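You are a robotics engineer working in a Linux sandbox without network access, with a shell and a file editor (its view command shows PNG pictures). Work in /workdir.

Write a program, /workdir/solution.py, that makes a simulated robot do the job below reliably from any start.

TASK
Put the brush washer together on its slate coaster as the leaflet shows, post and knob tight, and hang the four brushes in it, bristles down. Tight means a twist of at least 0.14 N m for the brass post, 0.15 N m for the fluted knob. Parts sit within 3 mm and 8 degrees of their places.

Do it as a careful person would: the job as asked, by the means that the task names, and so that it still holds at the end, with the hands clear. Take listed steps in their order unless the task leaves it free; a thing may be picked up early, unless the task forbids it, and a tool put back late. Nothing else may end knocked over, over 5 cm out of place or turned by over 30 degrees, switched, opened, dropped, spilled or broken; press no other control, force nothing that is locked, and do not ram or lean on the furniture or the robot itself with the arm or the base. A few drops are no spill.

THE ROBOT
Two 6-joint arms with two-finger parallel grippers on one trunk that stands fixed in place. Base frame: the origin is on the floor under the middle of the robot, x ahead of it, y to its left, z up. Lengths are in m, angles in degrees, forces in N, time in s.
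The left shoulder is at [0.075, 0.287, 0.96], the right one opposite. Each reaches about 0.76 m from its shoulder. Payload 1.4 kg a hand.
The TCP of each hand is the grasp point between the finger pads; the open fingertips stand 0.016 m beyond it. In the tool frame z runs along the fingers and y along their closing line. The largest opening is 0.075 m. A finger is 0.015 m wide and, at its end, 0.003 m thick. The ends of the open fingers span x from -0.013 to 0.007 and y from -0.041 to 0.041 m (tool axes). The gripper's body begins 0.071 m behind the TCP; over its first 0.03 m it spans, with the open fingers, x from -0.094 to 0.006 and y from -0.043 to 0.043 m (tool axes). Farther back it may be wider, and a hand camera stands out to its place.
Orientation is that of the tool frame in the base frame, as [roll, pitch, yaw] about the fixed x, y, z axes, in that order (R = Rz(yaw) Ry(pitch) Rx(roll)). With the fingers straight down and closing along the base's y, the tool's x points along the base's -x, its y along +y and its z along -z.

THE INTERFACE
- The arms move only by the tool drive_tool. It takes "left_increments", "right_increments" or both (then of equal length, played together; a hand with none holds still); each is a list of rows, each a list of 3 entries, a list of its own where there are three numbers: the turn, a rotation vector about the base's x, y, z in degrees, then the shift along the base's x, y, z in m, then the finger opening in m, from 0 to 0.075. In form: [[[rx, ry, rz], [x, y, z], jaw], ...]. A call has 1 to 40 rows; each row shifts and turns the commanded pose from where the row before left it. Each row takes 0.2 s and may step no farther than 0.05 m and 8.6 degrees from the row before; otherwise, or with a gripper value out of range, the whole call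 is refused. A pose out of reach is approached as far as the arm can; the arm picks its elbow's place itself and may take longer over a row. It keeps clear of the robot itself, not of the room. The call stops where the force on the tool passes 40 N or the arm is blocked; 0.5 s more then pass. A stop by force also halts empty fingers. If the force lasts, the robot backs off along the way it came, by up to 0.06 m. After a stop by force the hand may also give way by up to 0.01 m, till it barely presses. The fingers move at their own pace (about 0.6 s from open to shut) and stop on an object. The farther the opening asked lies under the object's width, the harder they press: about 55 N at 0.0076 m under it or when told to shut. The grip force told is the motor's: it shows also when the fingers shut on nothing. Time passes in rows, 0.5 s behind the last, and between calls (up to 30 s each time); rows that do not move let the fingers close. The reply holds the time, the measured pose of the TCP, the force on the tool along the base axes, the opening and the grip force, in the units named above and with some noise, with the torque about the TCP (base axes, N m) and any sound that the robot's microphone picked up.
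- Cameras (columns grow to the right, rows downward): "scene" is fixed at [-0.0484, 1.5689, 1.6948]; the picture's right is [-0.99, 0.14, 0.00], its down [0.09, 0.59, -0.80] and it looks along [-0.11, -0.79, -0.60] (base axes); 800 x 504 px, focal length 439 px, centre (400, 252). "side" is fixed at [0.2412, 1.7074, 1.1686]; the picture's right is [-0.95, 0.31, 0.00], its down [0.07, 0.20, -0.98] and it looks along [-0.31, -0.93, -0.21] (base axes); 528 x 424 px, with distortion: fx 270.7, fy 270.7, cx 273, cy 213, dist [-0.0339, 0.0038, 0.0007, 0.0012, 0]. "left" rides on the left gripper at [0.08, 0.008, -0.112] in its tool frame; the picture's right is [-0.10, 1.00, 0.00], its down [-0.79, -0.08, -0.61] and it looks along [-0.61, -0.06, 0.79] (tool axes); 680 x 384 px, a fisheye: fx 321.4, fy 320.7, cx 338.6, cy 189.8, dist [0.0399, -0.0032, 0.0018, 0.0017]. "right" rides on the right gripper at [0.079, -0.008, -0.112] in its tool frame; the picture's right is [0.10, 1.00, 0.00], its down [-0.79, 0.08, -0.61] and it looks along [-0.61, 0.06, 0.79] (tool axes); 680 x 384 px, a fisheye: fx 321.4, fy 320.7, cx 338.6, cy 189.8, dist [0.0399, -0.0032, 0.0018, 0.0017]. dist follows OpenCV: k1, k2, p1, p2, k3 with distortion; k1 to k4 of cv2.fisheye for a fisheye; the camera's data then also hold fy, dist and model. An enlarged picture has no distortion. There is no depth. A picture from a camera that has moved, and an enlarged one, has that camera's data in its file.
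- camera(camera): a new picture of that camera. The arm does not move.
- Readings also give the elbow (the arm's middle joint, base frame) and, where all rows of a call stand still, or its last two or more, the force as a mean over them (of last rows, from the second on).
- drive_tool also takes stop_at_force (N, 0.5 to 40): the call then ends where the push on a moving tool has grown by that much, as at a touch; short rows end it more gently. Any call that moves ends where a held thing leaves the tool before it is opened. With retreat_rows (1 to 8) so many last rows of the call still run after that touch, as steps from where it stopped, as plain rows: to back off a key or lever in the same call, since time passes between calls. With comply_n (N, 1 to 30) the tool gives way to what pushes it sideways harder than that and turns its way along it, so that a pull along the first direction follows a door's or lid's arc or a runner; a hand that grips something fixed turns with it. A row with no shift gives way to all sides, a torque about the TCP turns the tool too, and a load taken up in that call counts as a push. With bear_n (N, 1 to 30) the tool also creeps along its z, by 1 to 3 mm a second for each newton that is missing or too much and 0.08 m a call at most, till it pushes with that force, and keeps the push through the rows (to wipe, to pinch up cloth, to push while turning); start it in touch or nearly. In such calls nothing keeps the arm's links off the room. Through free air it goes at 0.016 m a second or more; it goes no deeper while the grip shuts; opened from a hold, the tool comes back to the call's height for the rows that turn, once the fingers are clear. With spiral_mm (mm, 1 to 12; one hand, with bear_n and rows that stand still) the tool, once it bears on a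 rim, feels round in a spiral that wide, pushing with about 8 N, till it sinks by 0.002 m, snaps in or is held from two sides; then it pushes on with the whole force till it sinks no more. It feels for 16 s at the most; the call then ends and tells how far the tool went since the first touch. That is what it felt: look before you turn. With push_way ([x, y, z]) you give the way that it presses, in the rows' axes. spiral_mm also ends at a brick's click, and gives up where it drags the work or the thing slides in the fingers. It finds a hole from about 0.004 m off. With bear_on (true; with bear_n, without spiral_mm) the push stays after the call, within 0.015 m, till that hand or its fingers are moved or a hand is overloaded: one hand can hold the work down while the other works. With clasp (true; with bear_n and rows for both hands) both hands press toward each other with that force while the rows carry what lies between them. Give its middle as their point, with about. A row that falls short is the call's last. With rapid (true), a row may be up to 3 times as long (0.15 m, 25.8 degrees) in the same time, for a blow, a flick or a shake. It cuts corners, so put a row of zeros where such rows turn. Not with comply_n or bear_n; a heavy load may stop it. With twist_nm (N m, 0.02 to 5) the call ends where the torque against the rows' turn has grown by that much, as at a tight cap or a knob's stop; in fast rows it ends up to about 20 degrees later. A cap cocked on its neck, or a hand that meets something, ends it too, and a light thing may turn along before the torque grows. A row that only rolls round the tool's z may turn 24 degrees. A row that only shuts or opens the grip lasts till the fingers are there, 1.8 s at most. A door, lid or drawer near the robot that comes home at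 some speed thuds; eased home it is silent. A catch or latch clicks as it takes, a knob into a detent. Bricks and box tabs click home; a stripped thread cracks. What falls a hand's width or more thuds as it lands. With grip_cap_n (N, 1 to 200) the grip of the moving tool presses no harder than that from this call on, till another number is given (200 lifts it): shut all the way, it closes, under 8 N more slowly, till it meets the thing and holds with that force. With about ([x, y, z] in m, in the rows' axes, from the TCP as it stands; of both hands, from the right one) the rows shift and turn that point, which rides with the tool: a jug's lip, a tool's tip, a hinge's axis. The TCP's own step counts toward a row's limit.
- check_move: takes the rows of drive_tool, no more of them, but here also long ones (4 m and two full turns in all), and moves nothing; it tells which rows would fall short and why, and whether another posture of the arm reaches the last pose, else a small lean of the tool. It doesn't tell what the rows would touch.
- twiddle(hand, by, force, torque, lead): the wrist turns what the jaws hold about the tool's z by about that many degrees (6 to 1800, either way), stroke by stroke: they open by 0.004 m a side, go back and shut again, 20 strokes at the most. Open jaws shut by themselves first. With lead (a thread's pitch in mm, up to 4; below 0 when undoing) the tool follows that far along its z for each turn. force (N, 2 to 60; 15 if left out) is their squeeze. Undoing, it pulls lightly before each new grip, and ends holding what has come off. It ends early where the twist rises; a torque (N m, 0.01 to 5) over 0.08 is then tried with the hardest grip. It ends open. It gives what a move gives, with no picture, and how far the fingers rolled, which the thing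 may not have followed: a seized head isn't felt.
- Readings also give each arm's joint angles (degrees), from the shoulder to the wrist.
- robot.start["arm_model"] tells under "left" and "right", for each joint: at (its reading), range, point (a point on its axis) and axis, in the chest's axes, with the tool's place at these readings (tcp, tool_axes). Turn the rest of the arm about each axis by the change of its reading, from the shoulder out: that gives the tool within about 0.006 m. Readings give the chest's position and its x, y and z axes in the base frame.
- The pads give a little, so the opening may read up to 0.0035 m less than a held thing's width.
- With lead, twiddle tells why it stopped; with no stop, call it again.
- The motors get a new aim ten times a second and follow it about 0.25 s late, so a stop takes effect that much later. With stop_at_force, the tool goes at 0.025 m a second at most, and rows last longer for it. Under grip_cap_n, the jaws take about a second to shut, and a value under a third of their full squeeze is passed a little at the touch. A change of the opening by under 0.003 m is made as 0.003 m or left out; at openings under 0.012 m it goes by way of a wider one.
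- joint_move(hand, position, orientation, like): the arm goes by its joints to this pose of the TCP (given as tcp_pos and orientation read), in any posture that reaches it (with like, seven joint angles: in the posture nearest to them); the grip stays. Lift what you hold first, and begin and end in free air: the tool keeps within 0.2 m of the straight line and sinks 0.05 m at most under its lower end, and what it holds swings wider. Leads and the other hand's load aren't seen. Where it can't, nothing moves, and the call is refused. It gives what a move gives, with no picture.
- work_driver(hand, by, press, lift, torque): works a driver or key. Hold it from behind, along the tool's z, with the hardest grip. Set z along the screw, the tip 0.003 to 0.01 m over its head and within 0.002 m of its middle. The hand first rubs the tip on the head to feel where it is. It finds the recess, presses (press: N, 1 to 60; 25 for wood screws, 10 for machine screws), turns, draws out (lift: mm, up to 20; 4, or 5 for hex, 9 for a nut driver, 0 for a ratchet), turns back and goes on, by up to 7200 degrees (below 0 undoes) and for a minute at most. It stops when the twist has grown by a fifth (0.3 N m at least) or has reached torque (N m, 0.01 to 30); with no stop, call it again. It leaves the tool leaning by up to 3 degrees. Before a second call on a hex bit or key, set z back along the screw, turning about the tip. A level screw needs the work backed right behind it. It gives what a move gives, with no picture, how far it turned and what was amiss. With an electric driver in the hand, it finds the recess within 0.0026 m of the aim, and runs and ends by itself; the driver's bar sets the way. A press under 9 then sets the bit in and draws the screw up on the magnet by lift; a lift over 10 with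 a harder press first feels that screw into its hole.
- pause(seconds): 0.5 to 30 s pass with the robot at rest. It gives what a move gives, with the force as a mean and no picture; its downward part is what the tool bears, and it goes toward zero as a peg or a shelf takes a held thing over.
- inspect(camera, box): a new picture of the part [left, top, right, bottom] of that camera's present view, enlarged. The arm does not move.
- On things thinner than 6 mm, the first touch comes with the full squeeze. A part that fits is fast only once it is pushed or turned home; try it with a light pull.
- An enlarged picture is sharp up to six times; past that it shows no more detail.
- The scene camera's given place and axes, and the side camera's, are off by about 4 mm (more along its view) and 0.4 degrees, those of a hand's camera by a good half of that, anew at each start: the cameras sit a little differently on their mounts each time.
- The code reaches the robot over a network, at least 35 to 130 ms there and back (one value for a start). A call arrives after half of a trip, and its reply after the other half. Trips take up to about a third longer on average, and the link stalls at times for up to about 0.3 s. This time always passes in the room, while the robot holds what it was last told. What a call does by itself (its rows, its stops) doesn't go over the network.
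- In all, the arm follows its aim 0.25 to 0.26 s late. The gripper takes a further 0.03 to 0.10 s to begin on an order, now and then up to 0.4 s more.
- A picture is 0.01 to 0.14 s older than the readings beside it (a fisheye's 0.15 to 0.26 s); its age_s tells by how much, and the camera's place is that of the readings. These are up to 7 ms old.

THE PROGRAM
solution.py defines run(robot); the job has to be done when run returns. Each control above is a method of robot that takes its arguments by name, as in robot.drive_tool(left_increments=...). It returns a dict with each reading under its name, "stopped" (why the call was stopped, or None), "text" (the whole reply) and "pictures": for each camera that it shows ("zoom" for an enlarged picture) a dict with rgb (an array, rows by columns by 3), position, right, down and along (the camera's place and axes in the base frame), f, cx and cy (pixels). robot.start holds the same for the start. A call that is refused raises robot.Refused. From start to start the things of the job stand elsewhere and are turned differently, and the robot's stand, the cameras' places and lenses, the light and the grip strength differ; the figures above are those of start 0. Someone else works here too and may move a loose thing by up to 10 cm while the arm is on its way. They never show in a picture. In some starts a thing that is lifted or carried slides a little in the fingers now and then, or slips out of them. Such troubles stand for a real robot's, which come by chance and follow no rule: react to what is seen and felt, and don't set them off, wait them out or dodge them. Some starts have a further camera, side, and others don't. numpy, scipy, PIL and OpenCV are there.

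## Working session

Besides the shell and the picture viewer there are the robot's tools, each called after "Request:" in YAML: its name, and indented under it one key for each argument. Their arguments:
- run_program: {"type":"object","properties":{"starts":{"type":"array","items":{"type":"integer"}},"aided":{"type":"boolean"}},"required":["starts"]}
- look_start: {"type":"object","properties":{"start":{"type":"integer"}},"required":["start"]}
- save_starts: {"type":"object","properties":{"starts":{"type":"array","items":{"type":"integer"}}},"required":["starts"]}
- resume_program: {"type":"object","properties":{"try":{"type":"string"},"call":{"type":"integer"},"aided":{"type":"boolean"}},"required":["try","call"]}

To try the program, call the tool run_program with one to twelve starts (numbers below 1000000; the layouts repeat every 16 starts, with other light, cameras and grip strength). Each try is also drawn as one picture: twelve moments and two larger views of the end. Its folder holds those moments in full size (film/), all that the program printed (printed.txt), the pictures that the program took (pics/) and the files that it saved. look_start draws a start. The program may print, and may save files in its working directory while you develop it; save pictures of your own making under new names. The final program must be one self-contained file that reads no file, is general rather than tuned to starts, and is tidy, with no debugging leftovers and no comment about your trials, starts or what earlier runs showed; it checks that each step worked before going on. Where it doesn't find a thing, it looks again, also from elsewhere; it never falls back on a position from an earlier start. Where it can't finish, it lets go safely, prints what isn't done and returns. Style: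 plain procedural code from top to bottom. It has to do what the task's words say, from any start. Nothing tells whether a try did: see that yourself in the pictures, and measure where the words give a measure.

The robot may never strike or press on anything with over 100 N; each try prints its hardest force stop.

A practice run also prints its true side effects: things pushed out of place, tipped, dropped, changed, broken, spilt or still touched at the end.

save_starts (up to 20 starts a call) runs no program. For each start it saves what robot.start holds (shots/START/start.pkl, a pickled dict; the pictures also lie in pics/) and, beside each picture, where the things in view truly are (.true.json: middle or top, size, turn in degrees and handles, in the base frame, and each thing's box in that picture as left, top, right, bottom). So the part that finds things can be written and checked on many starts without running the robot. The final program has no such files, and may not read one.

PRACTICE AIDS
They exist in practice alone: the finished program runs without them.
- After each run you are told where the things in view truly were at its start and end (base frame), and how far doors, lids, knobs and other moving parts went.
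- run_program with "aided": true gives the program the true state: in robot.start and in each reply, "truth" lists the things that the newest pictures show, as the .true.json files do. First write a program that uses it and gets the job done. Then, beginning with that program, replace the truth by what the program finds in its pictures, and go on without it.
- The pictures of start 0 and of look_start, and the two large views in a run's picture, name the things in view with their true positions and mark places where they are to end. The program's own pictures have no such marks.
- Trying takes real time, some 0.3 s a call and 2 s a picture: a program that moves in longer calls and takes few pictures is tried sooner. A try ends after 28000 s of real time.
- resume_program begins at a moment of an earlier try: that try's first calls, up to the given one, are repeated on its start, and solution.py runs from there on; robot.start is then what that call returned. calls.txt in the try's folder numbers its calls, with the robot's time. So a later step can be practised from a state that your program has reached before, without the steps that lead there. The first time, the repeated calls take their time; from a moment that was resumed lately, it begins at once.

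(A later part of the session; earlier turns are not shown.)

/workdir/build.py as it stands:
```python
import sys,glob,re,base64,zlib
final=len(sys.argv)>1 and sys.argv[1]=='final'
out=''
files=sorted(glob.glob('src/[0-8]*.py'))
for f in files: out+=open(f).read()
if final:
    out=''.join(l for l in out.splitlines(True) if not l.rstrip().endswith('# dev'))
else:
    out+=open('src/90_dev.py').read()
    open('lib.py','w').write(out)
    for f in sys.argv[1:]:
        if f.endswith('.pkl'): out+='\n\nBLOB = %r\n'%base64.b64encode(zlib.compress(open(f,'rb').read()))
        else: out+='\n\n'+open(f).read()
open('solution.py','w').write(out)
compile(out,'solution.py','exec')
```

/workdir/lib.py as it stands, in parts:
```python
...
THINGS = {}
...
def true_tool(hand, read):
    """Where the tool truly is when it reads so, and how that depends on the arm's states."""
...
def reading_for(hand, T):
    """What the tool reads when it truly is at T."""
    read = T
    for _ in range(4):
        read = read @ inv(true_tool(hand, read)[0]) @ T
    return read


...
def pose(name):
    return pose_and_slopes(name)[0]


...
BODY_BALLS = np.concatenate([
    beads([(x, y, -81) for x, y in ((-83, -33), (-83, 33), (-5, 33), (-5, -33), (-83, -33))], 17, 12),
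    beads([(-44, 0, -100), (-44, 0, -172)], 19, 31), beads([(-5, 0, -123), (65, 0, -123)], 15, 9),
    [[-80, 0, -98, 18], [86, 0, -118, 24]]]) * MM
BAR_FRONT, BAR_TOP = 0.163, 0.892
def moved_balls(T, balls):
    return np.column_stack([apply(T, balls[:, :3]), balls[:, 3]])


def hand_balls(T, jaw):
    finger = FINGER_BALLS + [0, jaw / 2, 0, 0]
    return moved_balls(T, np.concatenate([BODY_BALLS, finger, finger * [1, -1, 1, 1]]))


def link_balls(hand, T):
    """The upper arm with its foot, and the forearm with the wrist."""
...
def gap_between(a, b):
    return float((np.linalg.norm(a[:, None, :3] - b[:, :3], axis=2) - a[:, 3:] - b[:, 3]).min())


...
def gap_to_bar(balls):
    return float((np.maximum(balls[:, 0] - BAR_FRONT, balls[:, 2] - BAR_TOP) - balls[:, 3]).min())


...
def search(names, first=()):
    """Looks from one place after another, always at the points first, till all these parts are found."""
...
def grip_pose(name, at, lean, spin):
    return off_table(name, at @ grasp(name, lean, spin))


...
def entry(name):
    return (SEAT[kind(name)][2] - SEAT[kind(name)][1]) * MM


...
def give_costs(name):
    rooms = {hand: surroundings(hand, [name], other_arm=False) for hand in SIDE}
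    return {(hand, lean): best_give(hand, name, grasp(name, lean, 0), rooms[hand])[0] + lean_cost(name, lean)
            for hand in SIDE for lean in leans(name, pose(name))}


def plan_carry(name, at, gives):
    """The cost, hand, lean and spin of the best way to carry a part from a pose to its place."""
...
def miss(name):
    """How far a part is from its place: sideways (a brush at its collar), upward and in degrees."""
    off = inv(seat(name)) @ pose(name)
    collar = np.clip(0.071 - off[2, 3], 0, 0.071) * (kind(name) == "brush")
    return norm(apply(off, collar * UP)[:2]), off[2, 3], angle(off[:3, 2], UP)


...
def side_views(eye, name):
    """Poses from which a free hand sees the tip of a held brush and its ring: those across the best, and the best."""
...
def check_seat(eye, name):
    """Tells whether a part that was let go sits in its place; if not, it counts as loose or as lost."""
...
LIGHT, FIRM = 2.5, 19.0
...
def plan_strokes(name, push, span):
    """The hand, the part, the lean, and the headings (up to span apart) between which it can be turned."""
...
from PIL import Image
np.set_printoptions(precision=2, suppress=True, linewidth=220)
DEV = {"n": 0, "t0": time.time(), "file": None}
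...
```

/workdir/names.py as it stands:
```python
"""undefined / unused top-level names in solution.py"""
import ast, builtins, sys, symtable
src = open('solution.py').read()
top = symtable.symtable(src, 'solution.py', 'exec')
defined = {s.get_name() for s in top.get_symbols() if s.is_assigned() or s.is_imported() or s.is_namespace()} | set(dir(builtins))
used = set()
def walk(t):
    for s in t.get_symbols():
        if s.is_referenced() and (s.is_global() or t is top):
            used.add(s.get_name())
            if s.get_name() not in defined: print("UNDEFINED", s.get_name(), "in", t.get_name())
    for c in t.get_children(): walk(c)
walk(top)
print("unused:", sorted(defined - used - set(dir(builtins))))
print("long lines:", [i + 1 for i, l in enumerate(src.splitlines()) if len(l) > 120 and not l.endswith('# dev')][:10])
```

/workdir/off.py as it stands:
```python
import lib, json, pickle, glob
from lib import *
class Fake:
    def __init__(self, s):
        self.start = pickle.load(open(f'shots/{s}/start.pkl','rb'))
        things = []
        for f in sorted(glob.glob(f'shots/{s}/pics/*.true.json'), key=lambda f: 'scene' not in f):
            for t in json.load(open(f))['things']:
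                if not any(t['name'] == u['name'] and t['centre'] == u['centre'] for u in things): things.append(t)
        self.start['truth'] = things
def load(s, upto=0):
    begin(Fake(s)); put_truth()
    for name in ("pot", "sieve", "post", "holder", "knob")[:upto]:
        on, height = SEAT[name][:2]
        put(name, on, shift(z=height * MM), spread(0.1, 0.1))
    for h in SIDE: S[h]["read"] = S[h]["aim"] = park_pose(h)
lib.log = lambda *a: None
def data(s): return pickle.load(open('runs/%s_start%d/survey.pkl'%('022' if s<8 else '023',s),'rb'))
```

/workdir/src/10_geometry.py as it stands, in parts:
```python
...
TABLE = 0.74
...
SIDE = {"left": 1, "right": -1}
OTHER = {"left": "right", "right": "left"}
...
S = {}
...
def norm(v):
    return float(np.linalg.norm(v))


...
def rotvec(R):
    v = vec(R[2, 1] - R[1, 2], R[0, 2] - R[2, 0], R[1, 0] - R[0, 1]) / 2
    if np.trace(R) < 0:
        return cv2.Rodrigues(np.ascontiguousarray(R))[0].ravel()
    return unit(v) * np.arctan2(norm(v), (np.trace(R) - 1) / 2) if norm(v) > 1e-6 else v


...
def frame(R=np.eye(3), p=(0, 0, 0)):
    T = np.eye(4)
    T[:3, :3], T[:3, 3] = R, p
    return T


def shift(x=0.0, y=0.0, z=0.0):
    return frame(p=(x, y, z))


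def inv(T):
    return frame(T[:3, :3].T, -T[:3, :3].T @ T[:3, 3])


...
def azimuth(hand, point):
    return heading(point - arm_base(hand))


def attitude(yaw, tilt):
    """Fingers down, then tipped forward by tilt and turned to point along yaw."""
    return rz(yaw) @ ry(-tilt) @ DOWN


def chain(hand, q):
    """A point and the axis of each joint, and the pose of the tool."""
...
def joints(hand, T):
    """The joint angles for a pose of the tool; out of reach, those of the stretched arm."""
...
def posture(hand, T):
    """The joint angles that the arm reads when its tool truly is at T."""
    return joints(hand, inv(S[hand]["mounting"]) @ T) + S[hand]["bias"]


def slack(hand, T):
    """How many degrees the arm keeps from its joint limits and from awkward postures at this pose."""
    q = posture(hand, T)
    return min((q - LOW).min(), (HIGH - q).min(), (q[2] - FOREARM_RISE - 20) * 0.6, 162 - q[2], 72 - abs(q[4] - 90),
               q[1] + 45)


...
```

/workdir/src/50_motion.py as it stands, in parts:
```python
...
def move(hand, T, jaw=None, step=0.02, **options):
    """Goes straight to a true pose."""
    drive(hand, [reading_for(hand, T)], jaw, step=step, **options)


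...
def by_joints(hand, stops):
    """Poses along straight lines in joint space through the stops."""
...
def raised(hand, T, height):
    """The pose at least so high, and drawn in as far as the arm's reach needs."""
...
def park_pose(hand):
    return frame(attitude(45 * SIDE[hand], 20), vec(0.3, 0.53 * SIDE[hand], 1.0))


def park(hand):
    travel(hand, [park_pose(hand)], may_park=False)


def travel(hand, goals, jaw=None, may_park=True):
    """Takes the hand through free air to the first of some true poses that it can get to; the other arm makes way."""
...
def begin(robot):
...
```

```bash
cd /workdir; grep -h LEAFLET runs/027*/log.txt | head; for s in 16 18 19 24 22; do echo "=== $s"; n=$(./lg 027_start$s "truth:| fit| case" | grep -n TROUBLE | grep -v "not where" | head -1 | cut -d: -f1); ./lg 027_start$s "truth:| fit| case" 330 | sed -n "$((n-4)),$((n+6))p"; done
```

```text
=== 16
[ 500|1081] plan brush 1 ((5.488), 'right', 90, (-0.005)) ((5.691), 'right', 100, (-0.005))
[ 515|1098] gripped brush 1 0.01 [-0.15 -0.07 -0.21 -0.08 -0.06 1.05]
[ 524|1113] views 3.6 7.5 apart 60 [0.33 0.15 0.96] [0.1 0.06 1.02]
[ 530|1122] TEXT left hand out of reach, approached as far as the arm can: row 26 (row 26: the arm would meet the robot's body; short by 0.01 m and 2.0 degrees)
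[ 530|1122] TROUBLE brush 1 a pose was out of reach of the left arm
[ 530|1122] CHECKPOINT trouble530 clock 530.1
[ 535|1130] views 3.7 7.6 apart 60 [0.33 0.15 0.96] [0.1 0.06 1.02]
[ 536|1131] TEXT left hand out of reach, approached as far as the arm can: row 1 (row 1: the arm would meet the robot's body; short by 0.009 m and 3.0 degrees)
[ 536|1131] TROUBLE brush 1 a pose was out of reach of the left arm
[ 536|1131] CHECKPOINT trouble535 clock 535.8
[ 540|1139] views 3.6 7.5 apart 60 [0.33 0.15 0.96] [0.1 0.06 1.02]
=== 18
[ 595|1290] plan brush 3 ((4.249), 'right', 85, (-0.077)) ((4.841), 'right', 90, (-0.077))
[ 610|1315] gripped brush 3 0.009 [-0.06 -0.54 0.04 0.06 0.04 -0.21]
[ 620|1340] views 2.6 4.7 apart 60 [0.25 0.08 0.94] [ 0.17 -0.04 0.96]
[ 629|1354] TEXT left hand out of reach, approached as far as the arm can: row 31 (row 31: the arm would meet the robot's body; short by 0.02 m and 6.0 degrees)
[ 629|1354] TROUBLE brush 3 a pose was out of reach of the left arm
[ 629|1354] CHECKPOINT trouble628 clock 628.7
[ 633|1364] views 2.6 4.5 apart 60 [0.25 0.08 0.94] [ 0.17 -0.04 0.96]
[ 634|1365] TEXT left hand out of reach, approached as far as the arm can: row 1 (row 1: the arm would meet the robot's body; short by 0.024 m and 7.0 degrees)
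[ 634|1365] TROUBLE brush 3 a pose was out of reach of the left arm
[ 634|1365] CHECKPOINT trouble634 clock 634.2
[ 638|1376] views 2.7 4.5 apart 75 [0.27 0.09 0.94] [ 0.17 -0.04 0.96]
=== 19
[ 616|1333] plan brush 2 ((5.813), 'right', 90, (0.001)) ((6.362), 'right', 90, (0.001))
[ 629|1353] gripped brush 2 0.010 [-0.2 0.37 0. 0.85 -0.36 1.87]
[ 636|1368] views 2.9 3.9 apart 75 [0.22 0.17 0.94] [0.08 0.08 0.96]
[ 637|1371] TEXT left hand out of reach, approached as far as the arm can: row 3 (row 3: the arm would meet the robot's body; short by 0.004 m and 5.0 degrees)
[ 637|1371] TROUBLE brush 2 a pose was out of reach of the left arm
[ 637|1371] CHECKPOINT trouble637 clock 637.1
[ 641|1382] views 2.9 3.8 apart 75 [0.22 0.17 0.94] [0.08 0.08 0.96]
[ 642|1384] TEXT left hand out of reach, approached as far as the arm can: row 1 (row 1: the arm would meet the robot's body; short by 0.005 m and 5.0 degrees)
[ 642|1384] TROUBLE brush 2 a pose was out of reach of the left arm
[ 642|1384] CHECKPOINT trouble642 clock 642.2
[ 646|1396] views 2.9 3.8 apart 75 [0.22 0.17 0.94] [0.08 0.08 0.96]
=== 24
[ 324| 745] CHECKPOINT holder clock 324.0
[ 324| 746] plan knob ((1.836), 'left', 15, (281.874)) ((1.836), 'left', 15, (281.874))
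[ 328| 749] TEXT stops so far: 1
[ 328| 749] TEXT stopped in row 10 (left hand): the arm was blocked (arm near the robot's body); the commanded pose is now the measured one
[ 328| 749] TROUBLE knob stopped in row 10 (left hand): the arm was blocked (arm near the robot's body); the commanded pose is now the measured one
[ 328| 749] CHECKPOINT trouble327 clock 327.8
[ 329| 750] TEXT stops so far: 1
[ 330| 751] TEXT stops so far: 1
[ 331| 752] TEXT stops so far: 1
[ 331| 753] plan knob ((1.836), 'left', 15, (281.874)) ((1.836), 'left', 15, (281.874))
[ 333| 755] TEXT left hand out of reach, approached as far as the arm can: row 3 (row 3: the arm would meet the robot's body; short by 0.006 m and 1.0 degrees)
=== 22
[ 585|1271] CHECKPOINT brush1 clock 585.1
[ 585|1271] rings {1: (3.809), 2: (2.331), 3: (2.898)}
[ 585|1272] plan brush 2 ((2.814), 'right', 85, (0.004)) ((2.814), 'right', 85, (0.004))
[ 592|1279] TEXT right hand out of reach, approached as far as the arm can: row 23 (row 23: joint 4 at its end (1 is at the shoulder); short by 0.005 m and 1.0 degrees)
[ 592|1279] TROUBLE brush 2 a pose was out of reach of the right arm
[ 592|1279] CHECKPOINT trouble591 clock 591.6
[ 595|1284] rings {1: (3.887), 2: (2.483), 3: (3.025)}
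[ 595|1284] plan brush 2 ((2.846), 'right', 85, (0.004)) ((2.846), 'right', 85, (0.004))
[ 606|1299] gripped brush 2 0.009 [ 0.28 -0.33 -0.1 -1.48 -0.98 0.12]
[ 615|1325] views 3.8 4.4 apart 45 [ 0.49 -0.02 0.96] [ 0.32 -0. 0.93]
[ 622|1338] step 91.0 [-1.59 0.1 91.98] 0.3 lag [-1.34 1.03 -2.18] [2.4, 0.1, 2.0]
```

```bash
cd /workdir; ls runs/027_start16/ runs/027_start16/film | head -40 | tr '\n' ' '; python3 - <<'E'
from PIL import Image
a=Image.open('/workdir/start0/pics/000_scene.png').convert('RGB').crop((250,20,650,400)).resize((800,760),Image.LANCZOS)
b=Image.open('/workdir/start0/pics/000_side.png').convert('RGB').crop((200,100,450,337)).resize((800,760),Image.LANCZOS)
W=Image.new('RGB',(1600,760)); W.paste(a,(0,0)); W.paste(b,(800,0)); W.save('/workdir/m.png')
E
```

```text
runs/027_start16/: calls.txt case001.pkl case002.pkl case003.pkl case004.pkl case005.pkl case006.pkl ck_holder.pkl ck_knob.pkl ck_knobdown.pkl ck_knobtight.pkl ck_post.pkl ck_postdown.pkl ck_posttight.pkl ck_pot.pkl ck_sieve.pkl ck_survey.pkl ck_trouble530.pkl ck_trouble535.pkl ck_trouble541.pkl ck_trouble547.pkl ck_trouble552.pkl ck_trouble558.pkl ck_trouble563.pkl ck_trouble569.pkl film film.png fit001.jpg fit002.jpg fit003.jpg fit004.jpg fit005.jpg fit006.jpg fit007.jpg fit008.jpg fit009.jpg fit010.jpg fit011.jpg fit012.jpg 
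```

View /workdir/m.png

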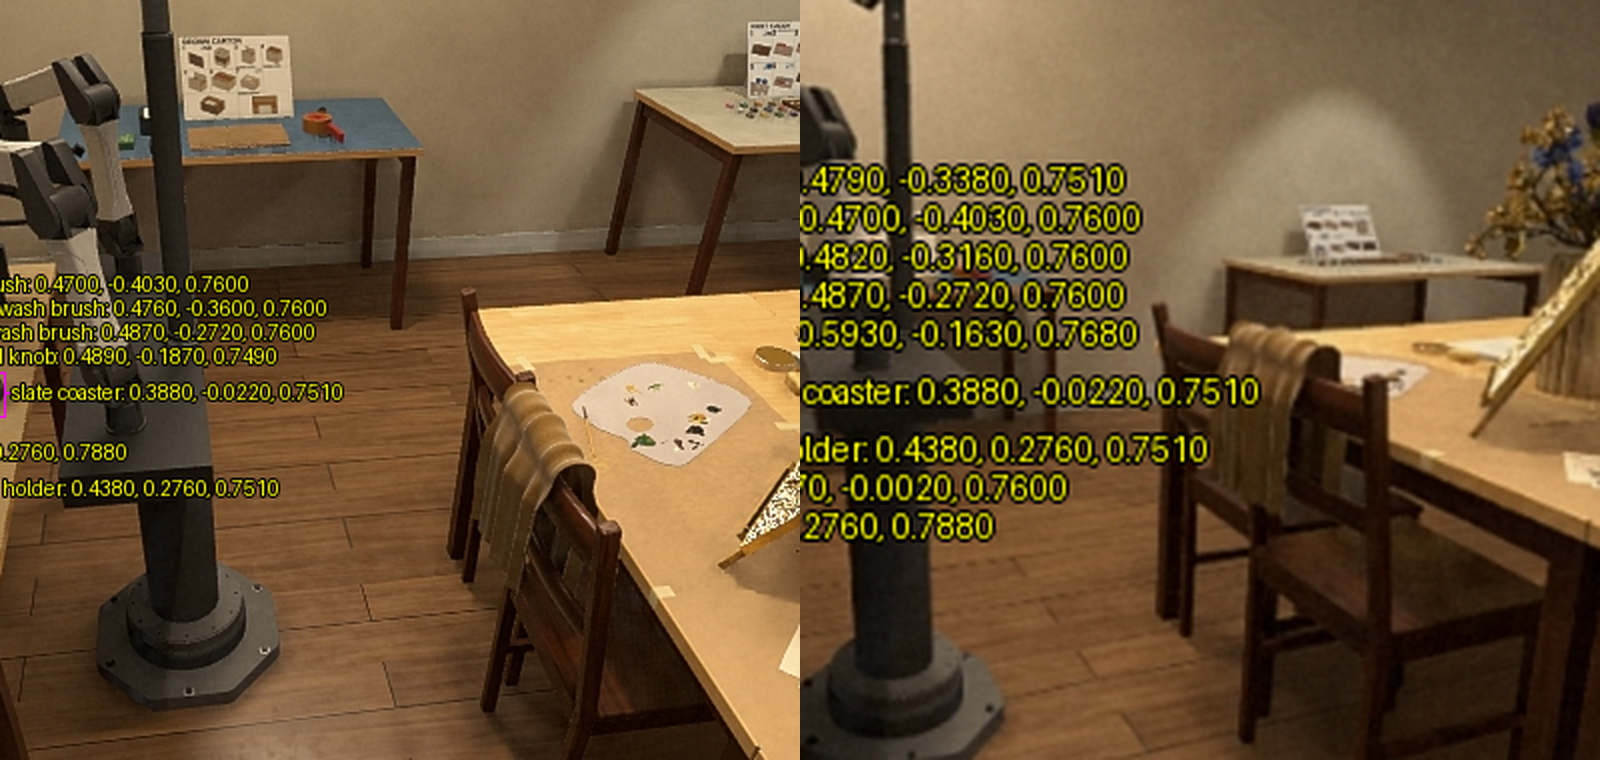

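```bash
cd /workdir; cat > dev/body.py <<'E'
def run(robot):
    begin(robot)
    park("right")
    travel("left", [frame(attitude(-30, 10), (0.3, 0.15, 1.0))])
    rng = np.random.default_rng(1)
    out = []
    A = S["left"]["aim"]
    while len(out) < 700:
        p = rng.uniform([0.02, -0.1, 0.76], [0.3, 0.3, 1.1])
        T = frame(attitude(azimuth("left", p) + rng.uniform(-100, 100), rng.uniform(-10, 60)), p)
        if slack("left", T) < 5: continue
        balls = np.concatenate([hand_balls(T, 0.075), *link_balls("left", T)[1:]])
        bar = gap_to_bar(balls)
        mast = (np.hypot(balls[:, 0], balls[:, 1]) - balls[:, 3]).min()
        if not (-0.02 < bar < 0.04 and mast > 0.12 or bar > 0.04 and 0.0 < mast < 0.12): continue
        mid = by_joints("left", [A, raised("left", T, 1.0), T])
        poses = [A] + mid[2::3] + [T]
        rows = [[np.degrees(rotvec(B[:3, :3] @ A_[:3, :3].T)).tolist(), (B - A_)[:3, 3].tolist(), 0.075] for A_, B in zip(poses, poses[1:])]
        try:
            r = robot.check_move(left_increments=rows)
        except robot.Refused as e:
            print("refused", e); continue
        if len(out) < 6: print({k: v for k, v in r.items() if k != "truth"})
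        out.append((poses, r["text"]))
    pickle.dump(out, open("body.pkl", "wb"))
E
python3 build.py dev/body.py
```

```text
(no output)
```

Request:
run_program:
  starts: [0]

```text
start 0: the program ran to its end; ended at 52 s after 702 calls; force stops 0; side effects: none; picture: runs/028_start0/film.png
truly, at the start (base frame, m): slate coaster middle [0.388, -0.022, 0.751], turned 1.0 degrees; steel rinsing pot middle [0.593, -0.163, 0.768], turned -94.0 degrees; sieve plate middle [0.557, -0.002, 0.76], turned 24.0 degrees; brush holder middle [0.438, 0.276, 0.751], turned 58.0 degrees; wash brush middle [0.487, -0.272, 0.76], turned -97.0 degrees; wash brush middle [0.482, -0.316, 0.76], turned -97.0 degrees; wash brush middle [0.476, -0.36, 0.76], turned -97.0 degrees; wash brush middle [0.47, -0.403, 0.76], turned -97.0 degrees; brass post middle [0.599, 0.276, 0.788], turned -87.0 degrees; fluted knob middle [0.489, -0.187, 0.749], turned -84.0 degrees; brush rest middle [0.479, -0.338, 0.751], turned -7.0 degrees
truly, at the end (base frame, m): slate coaster middle [0.388, -0.022, 0.751], turned 1.0 degrees; steel rinsing pot middle [0.593, -0.163, 0.768], turned -94.0 degrees; sieve plate middle [0.557, -0.002, 0.76], turned 24.0 degrees; brush holder middle [0.438, 0.276, 0.751], turned 58.0 degrees; wash brush middle [0.487, -0.272, 0.76], turned -97.0 degrees; wash brush middle [0.482, -0.316, 0.76], turned -97.0 degrees; wash brush middle [0.476, -0.36, 0.76], turned -97.0 degrees; wash brush middle [0.47, -0.403, 0.76], turned -97.0 degrees; brass post middle [0.599, 0.276, 0.788], turned -87.0 degrees; fluted knob middle [0.489, -0.187, 0.749], turned -84.0 degrees; brush rest middle [0.479, -0.338, 0.751], turned -7.0 degrees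; post block middle [0.599, 0.276, 0.752], turned -87.0 degrees
{'stopped': None, 'text': "left hand would fall short: row 3, 4 (row 3: the arm would meet the robot's body; short by 0.025 m and 2.0 degrees; no clear posture reaches the last pose from here; it does with the tool turned by [8.0, 13.0, 0.0] degrees about the base axes)", 'left hand would fall short': "row 3, 4 (row 3: the arm would meet the robot's body; short by 0.025 m and 2.0 degrees; no clear posture reaches the last pose from here; it does with the tool turned by [8.0, 13.0, 0.0] degrees about the base axes)", 'pictures': {}}
{'stopped': None, 'text': 'every row is in reach', 'every row is in reach': '', 'pictures': {}}
{'stopped': None, 'text': 'every row is in reach', 'every row is in reach': '', 'pictures': {}}
{'stopped': None, 'text': 'every row is in reach', 'every row is in reach': '', 'pictures': {}}
{'stopped': None, 'text': 'every row is in reach', 'every row is in reach': '', 'pictures': {}}
{'stopped': None, 'text': 'every row is in reach', 'every row is in reach': '', 'pictures': {}}
```

```bash
cd /workdir; cat > t.py <<'E'
from off import *
import collections
load(0)
out=pickle.load(open('runs/028_start0/body.pkl','rb'))
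print(collections.Counter(re.sub(r'[-0-9.]+','',t)[:70].replace(', ','') for _,t in out).most_common(8))
good=[];bad=[]
for poses,t in out:
    m=re.search(r"\(row (\d+): the arm would meet",t)
    if m: bad.append((poses[int(m[1])],float(re.search(r"short by ([0-9.]+) m",t)[1]) if "short by" in t else 0)); good+=poses[2:int(m[1])]
    elif 'every row' in t: good+=poses[2:]
def gaps(T):
    hb=hand_balls(T,.075); fo=link_balls('left',T)[1]
    balls=np.concatenate([hb,fo])
    mast=np.hypot(balls[:,0],balls[:,1])-balls[:,3]
    bar=np.maximum(balls[:, 0] - BAR_FRONT, balls[:, 2] - BAR_TOP) - balls[:, 3]
    return bar.min(),mast.min(),mast.argmin(),bar.argmin(),balls[bar.argmin()],balls[mast.argmin()]
G=[gaps(T) for T in good]; B=[gaps(T) for T,_ in bad]
print(len(BODY_BALLS),len(hand_balls(np.eye(4),.075)))
print('mast (bar>0.04): bins of gap: good/bad')
for lo in np.arange(-0.01,0.14,0.01):
    print(round(lo,3),sum(lo<=g[1]<lo+.01 and g[0]>.04 for g in G),sum(lo<=g[1]<lo+.01 and g[0]>.04 for g in B))
print('bar (mast>0.12)')
for lo in np.arange(-0.02,0.06,0.005):
    print(round(lo,3),sum(lo<=g[0]<lo+.005 and g[1]>.12 for g in G),sum(lo<=g[0]<lo+.005 and g[1]>.12 for g in B))
for g in sorted([g for g in B if g[0]>.04],key=lambda g:-g[1])[:12]: print('badmast',round(g[1],3),g[2],g[5].round(3))
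for g in sorted([g for g in B if g[1]>.12],key=lambda g:-g[0])[:14]: print('badbar',round(g[0],3),g[3],g[4].round(3))
E
sed -i 's/precision=2/precision=3/' lib.py; python3 t.py
```

```text
[('every row is in reach', 629), ('left hand would fall short: row  (row : the arm would meet the robot', 46), ("left hand would fall short: row  (row : the arm would meet the robot's", 22), ('left hand would fall short: row  (row : the arm would meet the rob', 3)]
32 202
mast (bar>0.04): bins of gap: good/bad
-0.01 0 1
0.0 38 9
0.01 33 0
0.02 57 0
0.03 59 0
0.04 55 0
0.05 66 0
0.06 78 0
0.07 91 0
0.08 89 0
0.09 81 0
0.1 108 0
0.11 148 0
0.12 92 0
0.13 108 0
0.14 113 0
bar (mast>0.12)
-0.02 5 11
-0.015 19 13
-0.01 33 7
-0.005 49 12
0.0 61 6
0.005 60 5
0.01 64 1
0.015 86 1
0.02 77 0
0.025 68 1
0.03 87 1
0.035 98 0
0.04 52 0
0.045 51 1
0.05 31 0
0.055 35 0
badmast 0.257 205 [0.019 0.3   1.193 0.044]
badmast 0.009 0 [-0.002  0.021  1.118  0.012]
badmast 0.009 215 [-0.031  0.034  1.169  0.037]
badmast 0.008 191 [-0.008  0.     1.106  0.   ]
badmast 0.005 215 [-0.001  0.042  1.211  0.037]
badmast 0.004 208 [ 0.048 -0.008  1.243  0.044]
badmast 0.003 209 [0.047 0.003 1.245 0.044]
badmast 0.002 31 [-0.022  0.015  1.13   0.024]
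badmast 0.001 13 [ 0.009 -0.009  1.018  0.012]
badmast 0.0 2 [0.012 0.004 1.113 0.012]
badmast -0.006 198 [-0.005 -0.002  1.128  0.012]
badmast -0.012 215 [-0.001  0.025  1.173  0.037]
badbar 0.048 130 [0.211 0.255 0.938 0.   ]
badbar 0.034 40 [0.197 0.329 0.922 0.   ]
badbar 0.028 47 [0.103 0.237 0.92  0.   ]
badbar 0.017 49 [0.12  0.264 0.909 0.   ]
badbar 0.011 132 [0.127 0.257 0.903 0.   ]
badbar 0.009 31 [0.124 0.283 0.925 0.024]
badbar 0.008 126 [0.171 0.231 0.896 0.   ]
badbar 0.006 49 [0.166 0.273 0.898 0.   ]
badbar 0.006 47 [0.072 0.227 0.898 0.   ]
badbar 0.006 47 [0.137 0.27  0.898 0.   ]
badbar 0.004 47 [0.16  0.175 0.896 0.   ]
badbar 0.004 47 [0.112 0.281 0.896 0.   ]
badbar 0.004 119 [0.167 0.229 0.893 0.   ]
badbar 0.002 132 [0.114 0.183 0.894 0.   ]
```

```bash
cd /workdir; cat > t.py <<'E'
from off import *
def ck(path):
    st, th, clock = pickle.load(open(path,'rb')); S.clear(); S.update(st); THINGS.clear(); THINGS.update(th)
def rep(hand,T,jaw):
    hb=hand_balls(T,jaw); up,fo=link_balls(hand,T); balls=np.concatenate([hb,fo]); o=OTHER[hand]
    oa=np.concatenate([hand_balls(S[o]['read'],.02),*link_balls(o,S[o]['read'])])
    bar=np.maximum(balls[:, 0] - BAR_FRONT, balls[:, 2] - BAR_TOP) - balls[:, 3]
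    d=np.linalg.norm(balls[:,None,:3]-oa[:,:3],axis=2)-balls[:,3:]-oa[:,3]
    i,j=np.unravel_index(d.argmin(),d.shape)
    return 'p %s q %s bar %.3f mast %.3f own %.3f %.3f other %.3f (%d,%d of %d)'%(T[:3,3],joints(hand,T).round(),bar.min(),(np.hypot(balls[:,0],balls[:,1])-balls[:,3]).min(),gap_between(hb,up),gap_between(hb[31:32],fo),d.min(),i,j,len(oa))
for s,c in ((16,530),(18,628),(19,637),(24,327),(24,332)):
    ck(sorted(glob.glob(f'runs/027_start{s}/ck_trouble{c//10}*'))[0])
    print(s,'read',rep('left',S['left']['read'],S['left']['jaw']))
    print(s,'true',rep('left',pose('left'),S['left']['jaw']))
    print('   right',S['right']['read'][:3,3],joints('right',S['right']['read']).round())
load(0)
for h in SIDE: S[h]['read']=park_pose(h)
out=pickle.load(open('runs/028_start0/body.pkl','rb'))
for poses,t in out:
    m=re.search(r"\(row (\d+): the arm would meet",t)
    if m:
        T=poses[int(m[1])]
        if gap_to_bar(hand_balls(T,.075))>0.005: print(rep('left',T,.075), re.search(r"short by [^;)]*",t)[0] if 'short by' in t else t)
E
python3 t.py
```

```text
16 read p [0.111 0.062 1.031] q [ 99. -12. 108.  80. 135.  85.] bar 0.123 mast -0.012 own 0.125 0.078 other 0.056 (152,224 of 228)
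16 true p [0.104 0.067 1.018] q [ 99. -11. 109.  81. 133.  87.] bar 0.109 mast -0.016 own 0.119 0.078 other 0.059 (152,223 of 228)
   right [0.374 0.011 1.024] [ 60.   3. 139. -52. 133.   0.]
18 read p [0.076 0.025 0.993] q [ 87.  -2. 102.  76. 105.  84.] bar 0.082 mast 0.024 own 0.151 0.078 other 0.119 (152,6 of 228)
18 true p [0.08  0.033 0.986] q [ 87.  -2. 104.  76. 106.  81.] bar 0.077 mast 0.032 own 0.144 0.078 other 0.120 (152,6 of 228)
   right [0.333 0.002 1.013] [ 33.  -7. 145. -41.  48.  -7.]
19 read p [0.073 0.08  0.971] q [109. -19. 126.  68. 135.  88.] bar 0.061 mast 0.025 own 0.092 0.078 other 0.127 (67,49 of 228)
19 true p [0.073 0.092 0.965] q [110. -19. 127.  70. 134.  88.] bar 0.057 mast 0.030 own 0.081 0.078 other 0.128 (110,49 of 228)
   right [0.252 0.074 1.022] [ 43.   6. 139. -56.  29.  -0.]
24 read p [0.234 0.074 0.836] q [ 53.   4. 135.  22.  85. -20.] bar 0.008 mast 0.186 own 0.095 0.078 other 0.284 (152,202 of 229)
24 true p [0.245 0.086 0.829] q [ 49.   9. 131.  26.  85. -22.] bar 0.022 mast 0.197 own 0.103 0.078 other 0.297 (152,202 of 229)
   right [ 0.314 -0.507  0.992] [-40.  10.  90.  67.  91.   7.]
24 read p [0.211 0.087 0.832] q [ 55.  -1. 141.  20.  84. -22.] bar -0.007 mast 0.173 own 0.077 0.078 other 0.286 (152,202 of 229)
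24 true p [0.223 0.099 0.824] q [ 51.   4. 138.  24.  84. -25.] bar 0.007 mast 0.191 own 0.085 0.078 other 0.298 (152,202 of 229)
   right [ 0.315 -0.507  0.992] [-40.  10.  90.  67.  91.   7.]
p [0.039 0.084 1.   ] q [102. -13. 110.  80. 113.  79.] bar 0.090 mast -0.012 own 0.107 0.078 other 0.278 (152,207 of 229) short by 0.011 m and 1.0 degrees
p [0.15  0.236 0.915] q [ 29. -23. 138.  68.  89.  14.] bar 0.006 mast 0.220 own -0.014 0.078 other 0.443 (197,202 of 229) short by 0.014 m and 1.0 degrees
p [0.204 0.266 0.881] q [ 13. -32. 149.  47.  85. -16.] bar 0.008 mast 0.262 own -0.027 0.078 other 0.469 (152,202 of 229) short by 0.042 m and 0.0 degrees
p [0.029 0.026 1.   ] q [ 90. -15. 115.  55.  70. -36.] bar 0.091 mast 0.000 own 0.114 0.078 other 0.227 (67,207 of 229) short by 0.032 m and 11.0 degrees
p [0.026 0.1   1.   ] q [109. -12. 111.  81.  88. -63.] bar 0.092 mast 0.009 own 0.097 0.078 other 0.298 (215,209 of 229) short by 0.034 m and 19.0 degrees
p [0.042 0.059 1.012] q [ 94. -16. 111.  64.  86. -10.] bar 0.103 mast 0.009 own 0.069 0.078 other 0.257 (67,207 of 229) short by 0.016 m and 4.0 degrees
p [0.153 0.233 0.915] q [ 34. -39. 144.  67. 101.  54.] bar 0.006 mast 0.176 own -0.004 0.078 other 0.440 (31,202 of 229) short by 0.023 m and 0.0 degrees
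p [0.159 0.231 0.92 ] q [ 52. -33. 141.  71.  88. -69.] bar 0.011 mast 0.186 own -0.000 0.078 other 0.398 (67,202 of 229) short by 0.007 m and 4.0 degrees
p [0.03  0.195 0.942] q [123. -33. 136.  75.  90. -48.] bar 0.033 mast 0.108 own 0.000 0.078 other 0.397 (215,207 of 229) short by 0.007 m and 5.0 degrees
p [0.021 0.051 1.014] q [103. -21. 116.  57. 102.  20.] bar 0.105 mast 0.005 own 0.080 0.078 other 0.283 (191,207 of 229) short by 0.019 m and 4.0 degrees
p [0.063 0.187 0.915] q [ 71. -32. 142.  69.  90.  50.] bar 0.006 mast 0.130 own -0.006 0.078 other 0.356 (215,207 of 229) short by 0.016 m and 1.0 degrees
p [0.227 0.288 0.902] q [  7. -32. 145.  49.  99.  26.] bar 0.034 mast 0.246 own 0.001 0.078 other 0.488 (31,202 of 229) short by 0.005 m and 0.0 degrees
p [0.145 0.233 0.926] q [  8. -29. 140.  74.  83.  53.] bar 0.017 mast 0.185 own -0.007 0.078 other 0.438 (31,206 of 229) short by 0.015 m and 6.0 degrees
p [0.12  0.201 0.937] q [ 47. -35. 138.  75.  96.  66.] bar 0.028 mast 0.147 own -0.000 0.078 other 0.410 (120,202 of 229) short by 0.008 m and 2.0 degrees
p [ 0.025 -0.072  0.959] q [ 92.  -7. 126.  15.  79. -10.] bar 0.051 mast 0.001 own 0.148 0.078 other 0.163 (67,206 of 229) short by 0.011 m and 1.0 degrees
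p [0.047 0.012 1.001] q [79.  3. 98. 78. 82. 80.] bar 0.091 mast 0.002 own 0.157 0.078 other 0.201 (215,209 of 229) short by 0.014 m and 2.0 degrees
p [0.221 0.296 0.945] q [  1. -36. 137.  58.  87.  -8.] bar 0.048 mast 0.257 own -0.010 0.078 other 0.519 (120,202 of 229) short by 0.008 m and 0.0 degrees
p [ 0.072 -0.09   1.   ] q [ 92.  22.  72.  77. 113.  70.] bar 0.091 mast 0.004 own 0.187 0.078 other 0.108 (215,209 of 229) short by 0.042 m and 3.0 degrees
p [0.199 0.264 0.802] q [ 14.   3. 148.  33.  90.   0.] bar 0.009 mast 0.262 own -0.010 0.078 other 0.479 (117,202 of 229) short by 0.029 m and 2.0 degrees
p [ 0.063 -0.055  1.   ] q [ 93.  13.  85.  71. 109.  58.] bar 0.091 mast 0.003 own 0.190 0.078 other 0.135 (152,207 of 229) short by 0.027 m and 2.0 degrees
p [0.027 0.023 1.   ] q [106. -34. 136.  29. 109.  16.] bar 0.089 mast 0.008 own 0.066 0.078 other 0.281 (173,202 of 229) short by 0.018 m and 4.0 degrees
p [0.048 0.006 1.057] q [104. -22. 113.  48. 118.  26.] bar 0.149 mast -0.006 own 0.121 0.078 other 0.252 (152,209 of 229) short by 0.017 m and 3.0 degrees
```

```bash
cd /workdir; n=$(grep -n "TROUBLE brush 4" runs/027_start22/log.txt | cut -d: -f1); sed -n "$((n-16)),$((n+14))p" runs/027_start22/log.txt | cut -c1-250; echo; for d in runs/027_start*; do echo -n "$d lowered-fail: "; grep -c "step" $d/log.txt; done | tr '\n' ' '
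```

```text
[ 785|1698]    lowered 71.5 [ 0.88 71.08  0.33]
[ 786|1700]    step 49.0 [ 0.98  0.04 48.44] 0.5 lag [ 0.34  0.93 -2.79] [1.4, 0.4, 0.7]
[ 786|1702]   fit178 left x3.5 sur 1 brush 4 0.95/233 d1.5mm 0.1deg | holder 0.93/301 d0.3mm 0.0deg | pot 0.97/117 d0.3mm 0.0deg
[ 786|1702]          truth: brush 4 [-2.  4. -0.] z835 tilt 0/0 yaw -142.0 | holder [-1.  4.  0.] z852 tilt 0/0 yaw 44.0 | pot [-2.  4.  0.] z756 tilt 0/0 yaw 159.0
[ 786|1702]    lowered 49.0 [ 0.35 48.63  0.38]
[ 788|1704]    step 26.5 [ 0.21  0.03 26.54] 0.4 lag [ 0.42  0.36 -3.12] [0.8, 0.0, 0.9]
[ 788|1706]   fit179 left x3.5 sur 1 brush 4 0.92/239 d1.1mm 0.2deg | holder 0.91/309 d0.2mm 0.0deg | pot 0.98/280 d0.4mm 0.0deg
[ 788|1706]          truth: brush 4 [-3.  4. -0.] z813 tilt 1/0 yaw -142.0 | holder [-1.  4.  0.] z852 tilt 0/0 yaw 44.0 | pot [-2.  4.  0.] z756 tilt 0/0 yaw 159.0
[ 788|1706]    lowered 26.5 [ 0.9  26.6   0.57]
[ 789|1708]    step 4.0 [ 0.85 -0.83  4.21] 0.2 lag [ 0.66  0.22 -3.54] [0.3, 0.5, 1.1]
[ 789|1710]   fit180 left x3.6 sur 4 brush 4 0.88/219 d1.9mm 0.2deg | holder 0.93/303 d0.2mm 0.0deg | pot 0.98/394 d0.5mm 0.0deg
[ 789|1710]          truth: brush 4 [-2.  4. -1.] z791 tilt 0/0 yaw -142.0 | holder [-2.  4.  0.] z852 tilt 0/0 yaw 44.0 | pot [-3.  4.  0.] z756 tilt 0/0 yaw 159.0
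[ 789|1710]    lowered 4.0 [0.89 4.32 0.35]
[ 792|1715]   fit181 left x3.6 sur 13 brush 4 0.95/253 d4.3mm 1.4deg | holder 0.93/288 d0.2mm 0.0deg | pot 0.98/408 d0.5mm 0.0deg
[ 792|1715]          truth: brush 4 [-5.  7.  1.] z787 tilt 1/1 yaw -142.0 | holder [-2.  4.  0.] z852 tilt 0/0 yaw 44.0 | pot [-3.  4.  0.] z756 tilt 0/0 yaw 159.0
[ 792|1715] placed brush 4 True [4.15 1.57 1.42]
[ 792|1715] TROUBLE brush 4 the brush 4 does not sit in its place
[ 792|1715] CHECKPOINT trouble791 clock 791.8
[ 795|1717] rings {2: np.float64(2.4651705297756874)}
[ 795|1718] plan brush 4 (np.float64(0.04944487703296242), 'left', 65, np.float64(299.933218174845)) (np.float64(0.04944487703296242), 'left', 65, np.float64(299.933218174845))
[ 802|1727]   fit182 left x2.9 sur 3 brush 4 0.98/215 d4.9mm 3.4deg
[ 802|1727]          truth: brush 4 [-5.  5.  1.] z787 tilt 2/1 yaw -142.0
[ 803|1730]   fit183 left x2.3 sur 3 brush 4 0.88/238 d3.0mm 0.9deg
[ 803|1730]          truth: brush 4 [-4.  6.  0.] z787 tilt 3/1 yaw -142.0
[ 806|1734] gripped brush 4 0.0098 [ 0.02  0.27 -0.05 -0.63  0.72  0.74]
[ 808|1739]   fit184 left x1.8 sur 2 brush 4 0.90/203 d6.2mm 1.7deg
[ 808|1739]          truth: brush 4 [-3.  4.  2.] z818 tilt 2/1 yaw -145.0
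[ 811|1747]   fit185 left x1.8 sur 23 brush 4 0.92/195 d12.0mm 4.6deg
[ 811|1747]          truth: brush 4 [-1.  4.  1.] z872 tilt 3/7 yaw -158.0
[ 811|1747] views 3.4 4.9 apart 45 [ 0.36 -0.26  0.91] [ 0.16 -0.18  1.02]
[ 817|1762]   case022 ['brush 4', 'holder', 'pot'] ['0.84/0.58/0.84 s58', '0.42/0.54/0.87 s24', '0.42/0.54/0.87 s22', '0.83/0.57/0.86 s58', '0.33/0.57/0.85 s14', '0.35/0.53/0.86 s24']

runs/027_start16 lowered-fail: 48 runs/027_start17 lowered-fail: 81 runs/027_start18 lowered-fail: 55 runs/027_start19 lowered-fail: 51 runs/027_start20 lowered-fail: 82 runs/027_start21 lowered-fail: 87 runs/027_start22 lowered-fail: 84 runs/027_start23 lowered-fail: 83 runs/027_start24 lowered-fail: 43 runs/027_start25 lowered-fail: 94 runs/027_start26 lowered-fail: 93 runs/027_start27 lowered-fail: 89 
```

```bash
cd /workdir; cat > ed.py <<'E'
def sub(p, old, new, n=1):
    p = p if '/' in p else __import__('glob').glob('/workdir/src/%s*.py' % p)[0]
    s=open(p).read(); assert s.count(old)>=1, (p, old)
    if n==1: assert s.count(old)==1, (p, old, s.count(old))
    open(p,'w').write(s.replace(old,new))
E
python3 - <<'E'
from ed import sub
sub('45','BAR_FRONT, BAR_TOP = 0.163, 0.892','BAR_FRONT, BAR_TOP, MAST_RADIUS = 0.163, 0.892, 0.035')
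sub('45','''def gap_to_bar(balls):
    return float((np.maximum(balls[:, 0] - BAR_FRONT, balls[:, 2] - BAR_TOP) - balls[:, 3]).min())
''','''def gap_to_trunk(balls):
    """The gap to the bar that carries the arms, and to the mast on it."""
    bar = np.maximum(balls[:, 0] - BAR_FRONT, balls[:, 2] - BAR_TOP)
    return float((np.minimum(bar, np.hypot(balls[:, 0], balls[:, 1]) - MAST_RADIUS) - balls[:, 3]).min())
''')
sub('45','''    body = balls[:len(BODY_BALLS)]
    gaps = [gap_between(body, upper) - 0.005, gap_between(body[-1:], fore)]
    balls = np.concatenate([balls, fore] + ([] if load is None else [moved_balls(T, load)]))
    gaps += [(balls[:, 2] - balls[:, 3]).min() - TABLE, gap_to_bar(balls)]
''','''    body, as_read = balls[:len(BODY_BALLS)], chain(hand, posture(hand, T))[2] @ inv(T)
    gaps = [gap_between(balls, upper) - 0.005, gap_between(body[-1:], fore), gap_to_trunk(moved_balls(as_read, balls))]
    gaps += [max(norm((T - B)[:3, 3]), norm((T - B)[:3, :3]) / 20) - 0.02 for B in S[hand]["barred"]]
    balls = np.concatenate([balls, fore] + ([] if load is None else [moved_balls(T, load)]))
    gaps += [(balls[:, 2] - balls[:, 3]).min() - TABLE, gap_to_trunk(balls)]
''')
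sub('45','''    """The least gap that the hand at T, and a load of balls in its frame, leave to anything."""''','''    """The least gap that the hand at T and its load (balls) leave to anything, and to poses where it got stuck."""''')
sub('70','gap_to_bar','gap_to_trunk')
sub('50','''                S[side]["aim"] = S[side]["read"]
''','''                S[side]["aim"] = S[side]["read"]
            if "left the tool" not in reply["stopped"]:
                arm["barred"].append(pose(hand))
''')
sub('50','''            row = first + int(short[1])
''','''            row = first + int(short[1])
            arm["barred"].append(true_tool(hand, poses[row])[0])
''')
sub('50','''"holds": None,
                   "lens"''','''"holds": None,
                   "barred": [], "lens"''')
sub('50','if slack(hand, shift(*way) @ T) > 2:','if slack(hand, shift(*way) @ T) > min(5, slack(hand, T) - 1):')
sub('62','''def pick(hand, name, lean, spin):''','''def lift_clear(hand, name, height):
    """Raises a held part by so much, or as far as it takes to get it off the washer."""
    sideways, upward, _ = miss(name)
    move(hand, shift(z=max(height, (entry(name) - upward + 0.02) * (sideways < 0.07))) @ pose(hand), step=0.012)


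def pick(hand, name, lean, spin):''')
sub('62','''    move(hand, shift(z=0.04) @ pose(hand), step=0.012)
''','''    lift_clear(hand, name, 0.04)
''')
sub('80','''        sideways, upward, _ = miss(name)
        move(hand, shift(z=0.02 + max(0, entry(name) - upward) * (sideways < 0.05)) @ pose(hand))
        return
''','''        return lift_clear(hand, name, 0.02 * (pose(hand)[2, 3] < 0.9))
''')
sub('62','if seen and sideways < 0.003 and','if seen and sideways < 0.006 and')
sub('62','''    if not check_seat(eye, name):
        raise''','''    if not check_seat(eye, name):
        THINGS[name]["lost"] = True
        raise''')
E
python3 build.py; python3 names.py
cat > t.py <<'E'
from off import *
import time
lib.log=print
def ck(path):
    st, th, clock = pickle.load(open(path,'rb')); S.clear(); S.update(st); THINGS.clear(); THINGS.update(th)
    for h in SIDE: S[h].setdefault("barred",[])
for s,c,name in ((16,530,'brush 1'),(18,628,'brush 3'),(19,637,'brush 2')):
    ck(sorted(glob.glob(f'runs/027_start{s}/ck_trouble{c//10}*'))[0])
    side_views('left',name)
ck('runs/027_start24/ck_holder.pkl')
g=give_costs('knob'); r=plan_carry('knob',pose('knob'),g); print(r)
T=grip_pose('knob',pose('knob'),*r[2:]); print(gap_to_trunk(hand_balls(reading_for('left',T),.048)),gap_to_trunk(hand_balls(T,.048)))
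ck('runs/027_start19/ck_holder.pkl')
for n in ('post','knob'):
  if n=='knob': ck('runs/027_start19/ck_knob.pkl')
  else: ck('runs/027_start19/ck_post.pkl')
  print(plan_strokes(n,LIGHT,190),plan_strokes(n,FIRM,130))
E
python3 t.py; grep strokes runs/027_start19/log.txt | sed 's/np.float64//g' | cut -c1-150
```

```text
unused: ['ConvexHull', '_', 'put_truth', 'restore', 'run']
long lines: [1880, 1895, 1899, 1908, 1933, 1952, 1953, 1959, 1962, 1972]
views 3.7 4.2 apart 30 [0.33 0.15 0.96] [0.4  0.12 0.91]
views 2.6 3.2 apart 45 [0.25 0.08 0.94] [0.32 0.11 0.94]
views 2.9 5.2 apart 60 [0.22 0.17 0.94] [0.12 0.11 1.  ]
(np.float64(1.895867162792342), 'right', 30, np.float64(446.8742143428025))
-0.01427157466794357 0.006984085764034004
strokes (-101.0, 'left', 'post', 10, np.float64(-151.00709236782342), np.float64(38.99290763217659))
strokes (-61.0, 'left', 'post', 0, np.float64(-96.00709236782342), np.float64(33.99290763217658))
('left', 'post', 10, np.float64(-151.00709236782342), np.float64(38.99290763217659)) ('left', 'post', 0, np.float64(-96.00709236782342), np.float64(33.99290763217658))
strokes (-101.0, 'left', 'knob', 10, np.float64(-151.0748227344418), np.float64(38.92517726555821))
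strokes (-71.0, 'left', 'knob', 10, np.float64(-121.0748227344418), np.float64(8.925177265558212))
('left', 'knob', 10, np.float64(-151.0748227344418), np.float64(38.92517726555821)) ('left', 'knob', 10, np.float64(-121.0748227344418), np.float64(8.925177265558212))
[ 177| 475] strokes (-101.0, 'left', 'post', 10, (-151.00709236782342), (38.99290763217659))
[ 285| 682] strokes ((-56.0), 'left', 'post', 0, (-96.02458428648393), (23.97541571351607))
[ 371| 841] strokes (-101.0, 'left', 'knob', 10, (-151.0748227344418), (38.92517726555821))
[ 524|1131] strokes (-71.0, 'left', 'knob', 10, (-121.25124764877255), (8.748752351227452))
```

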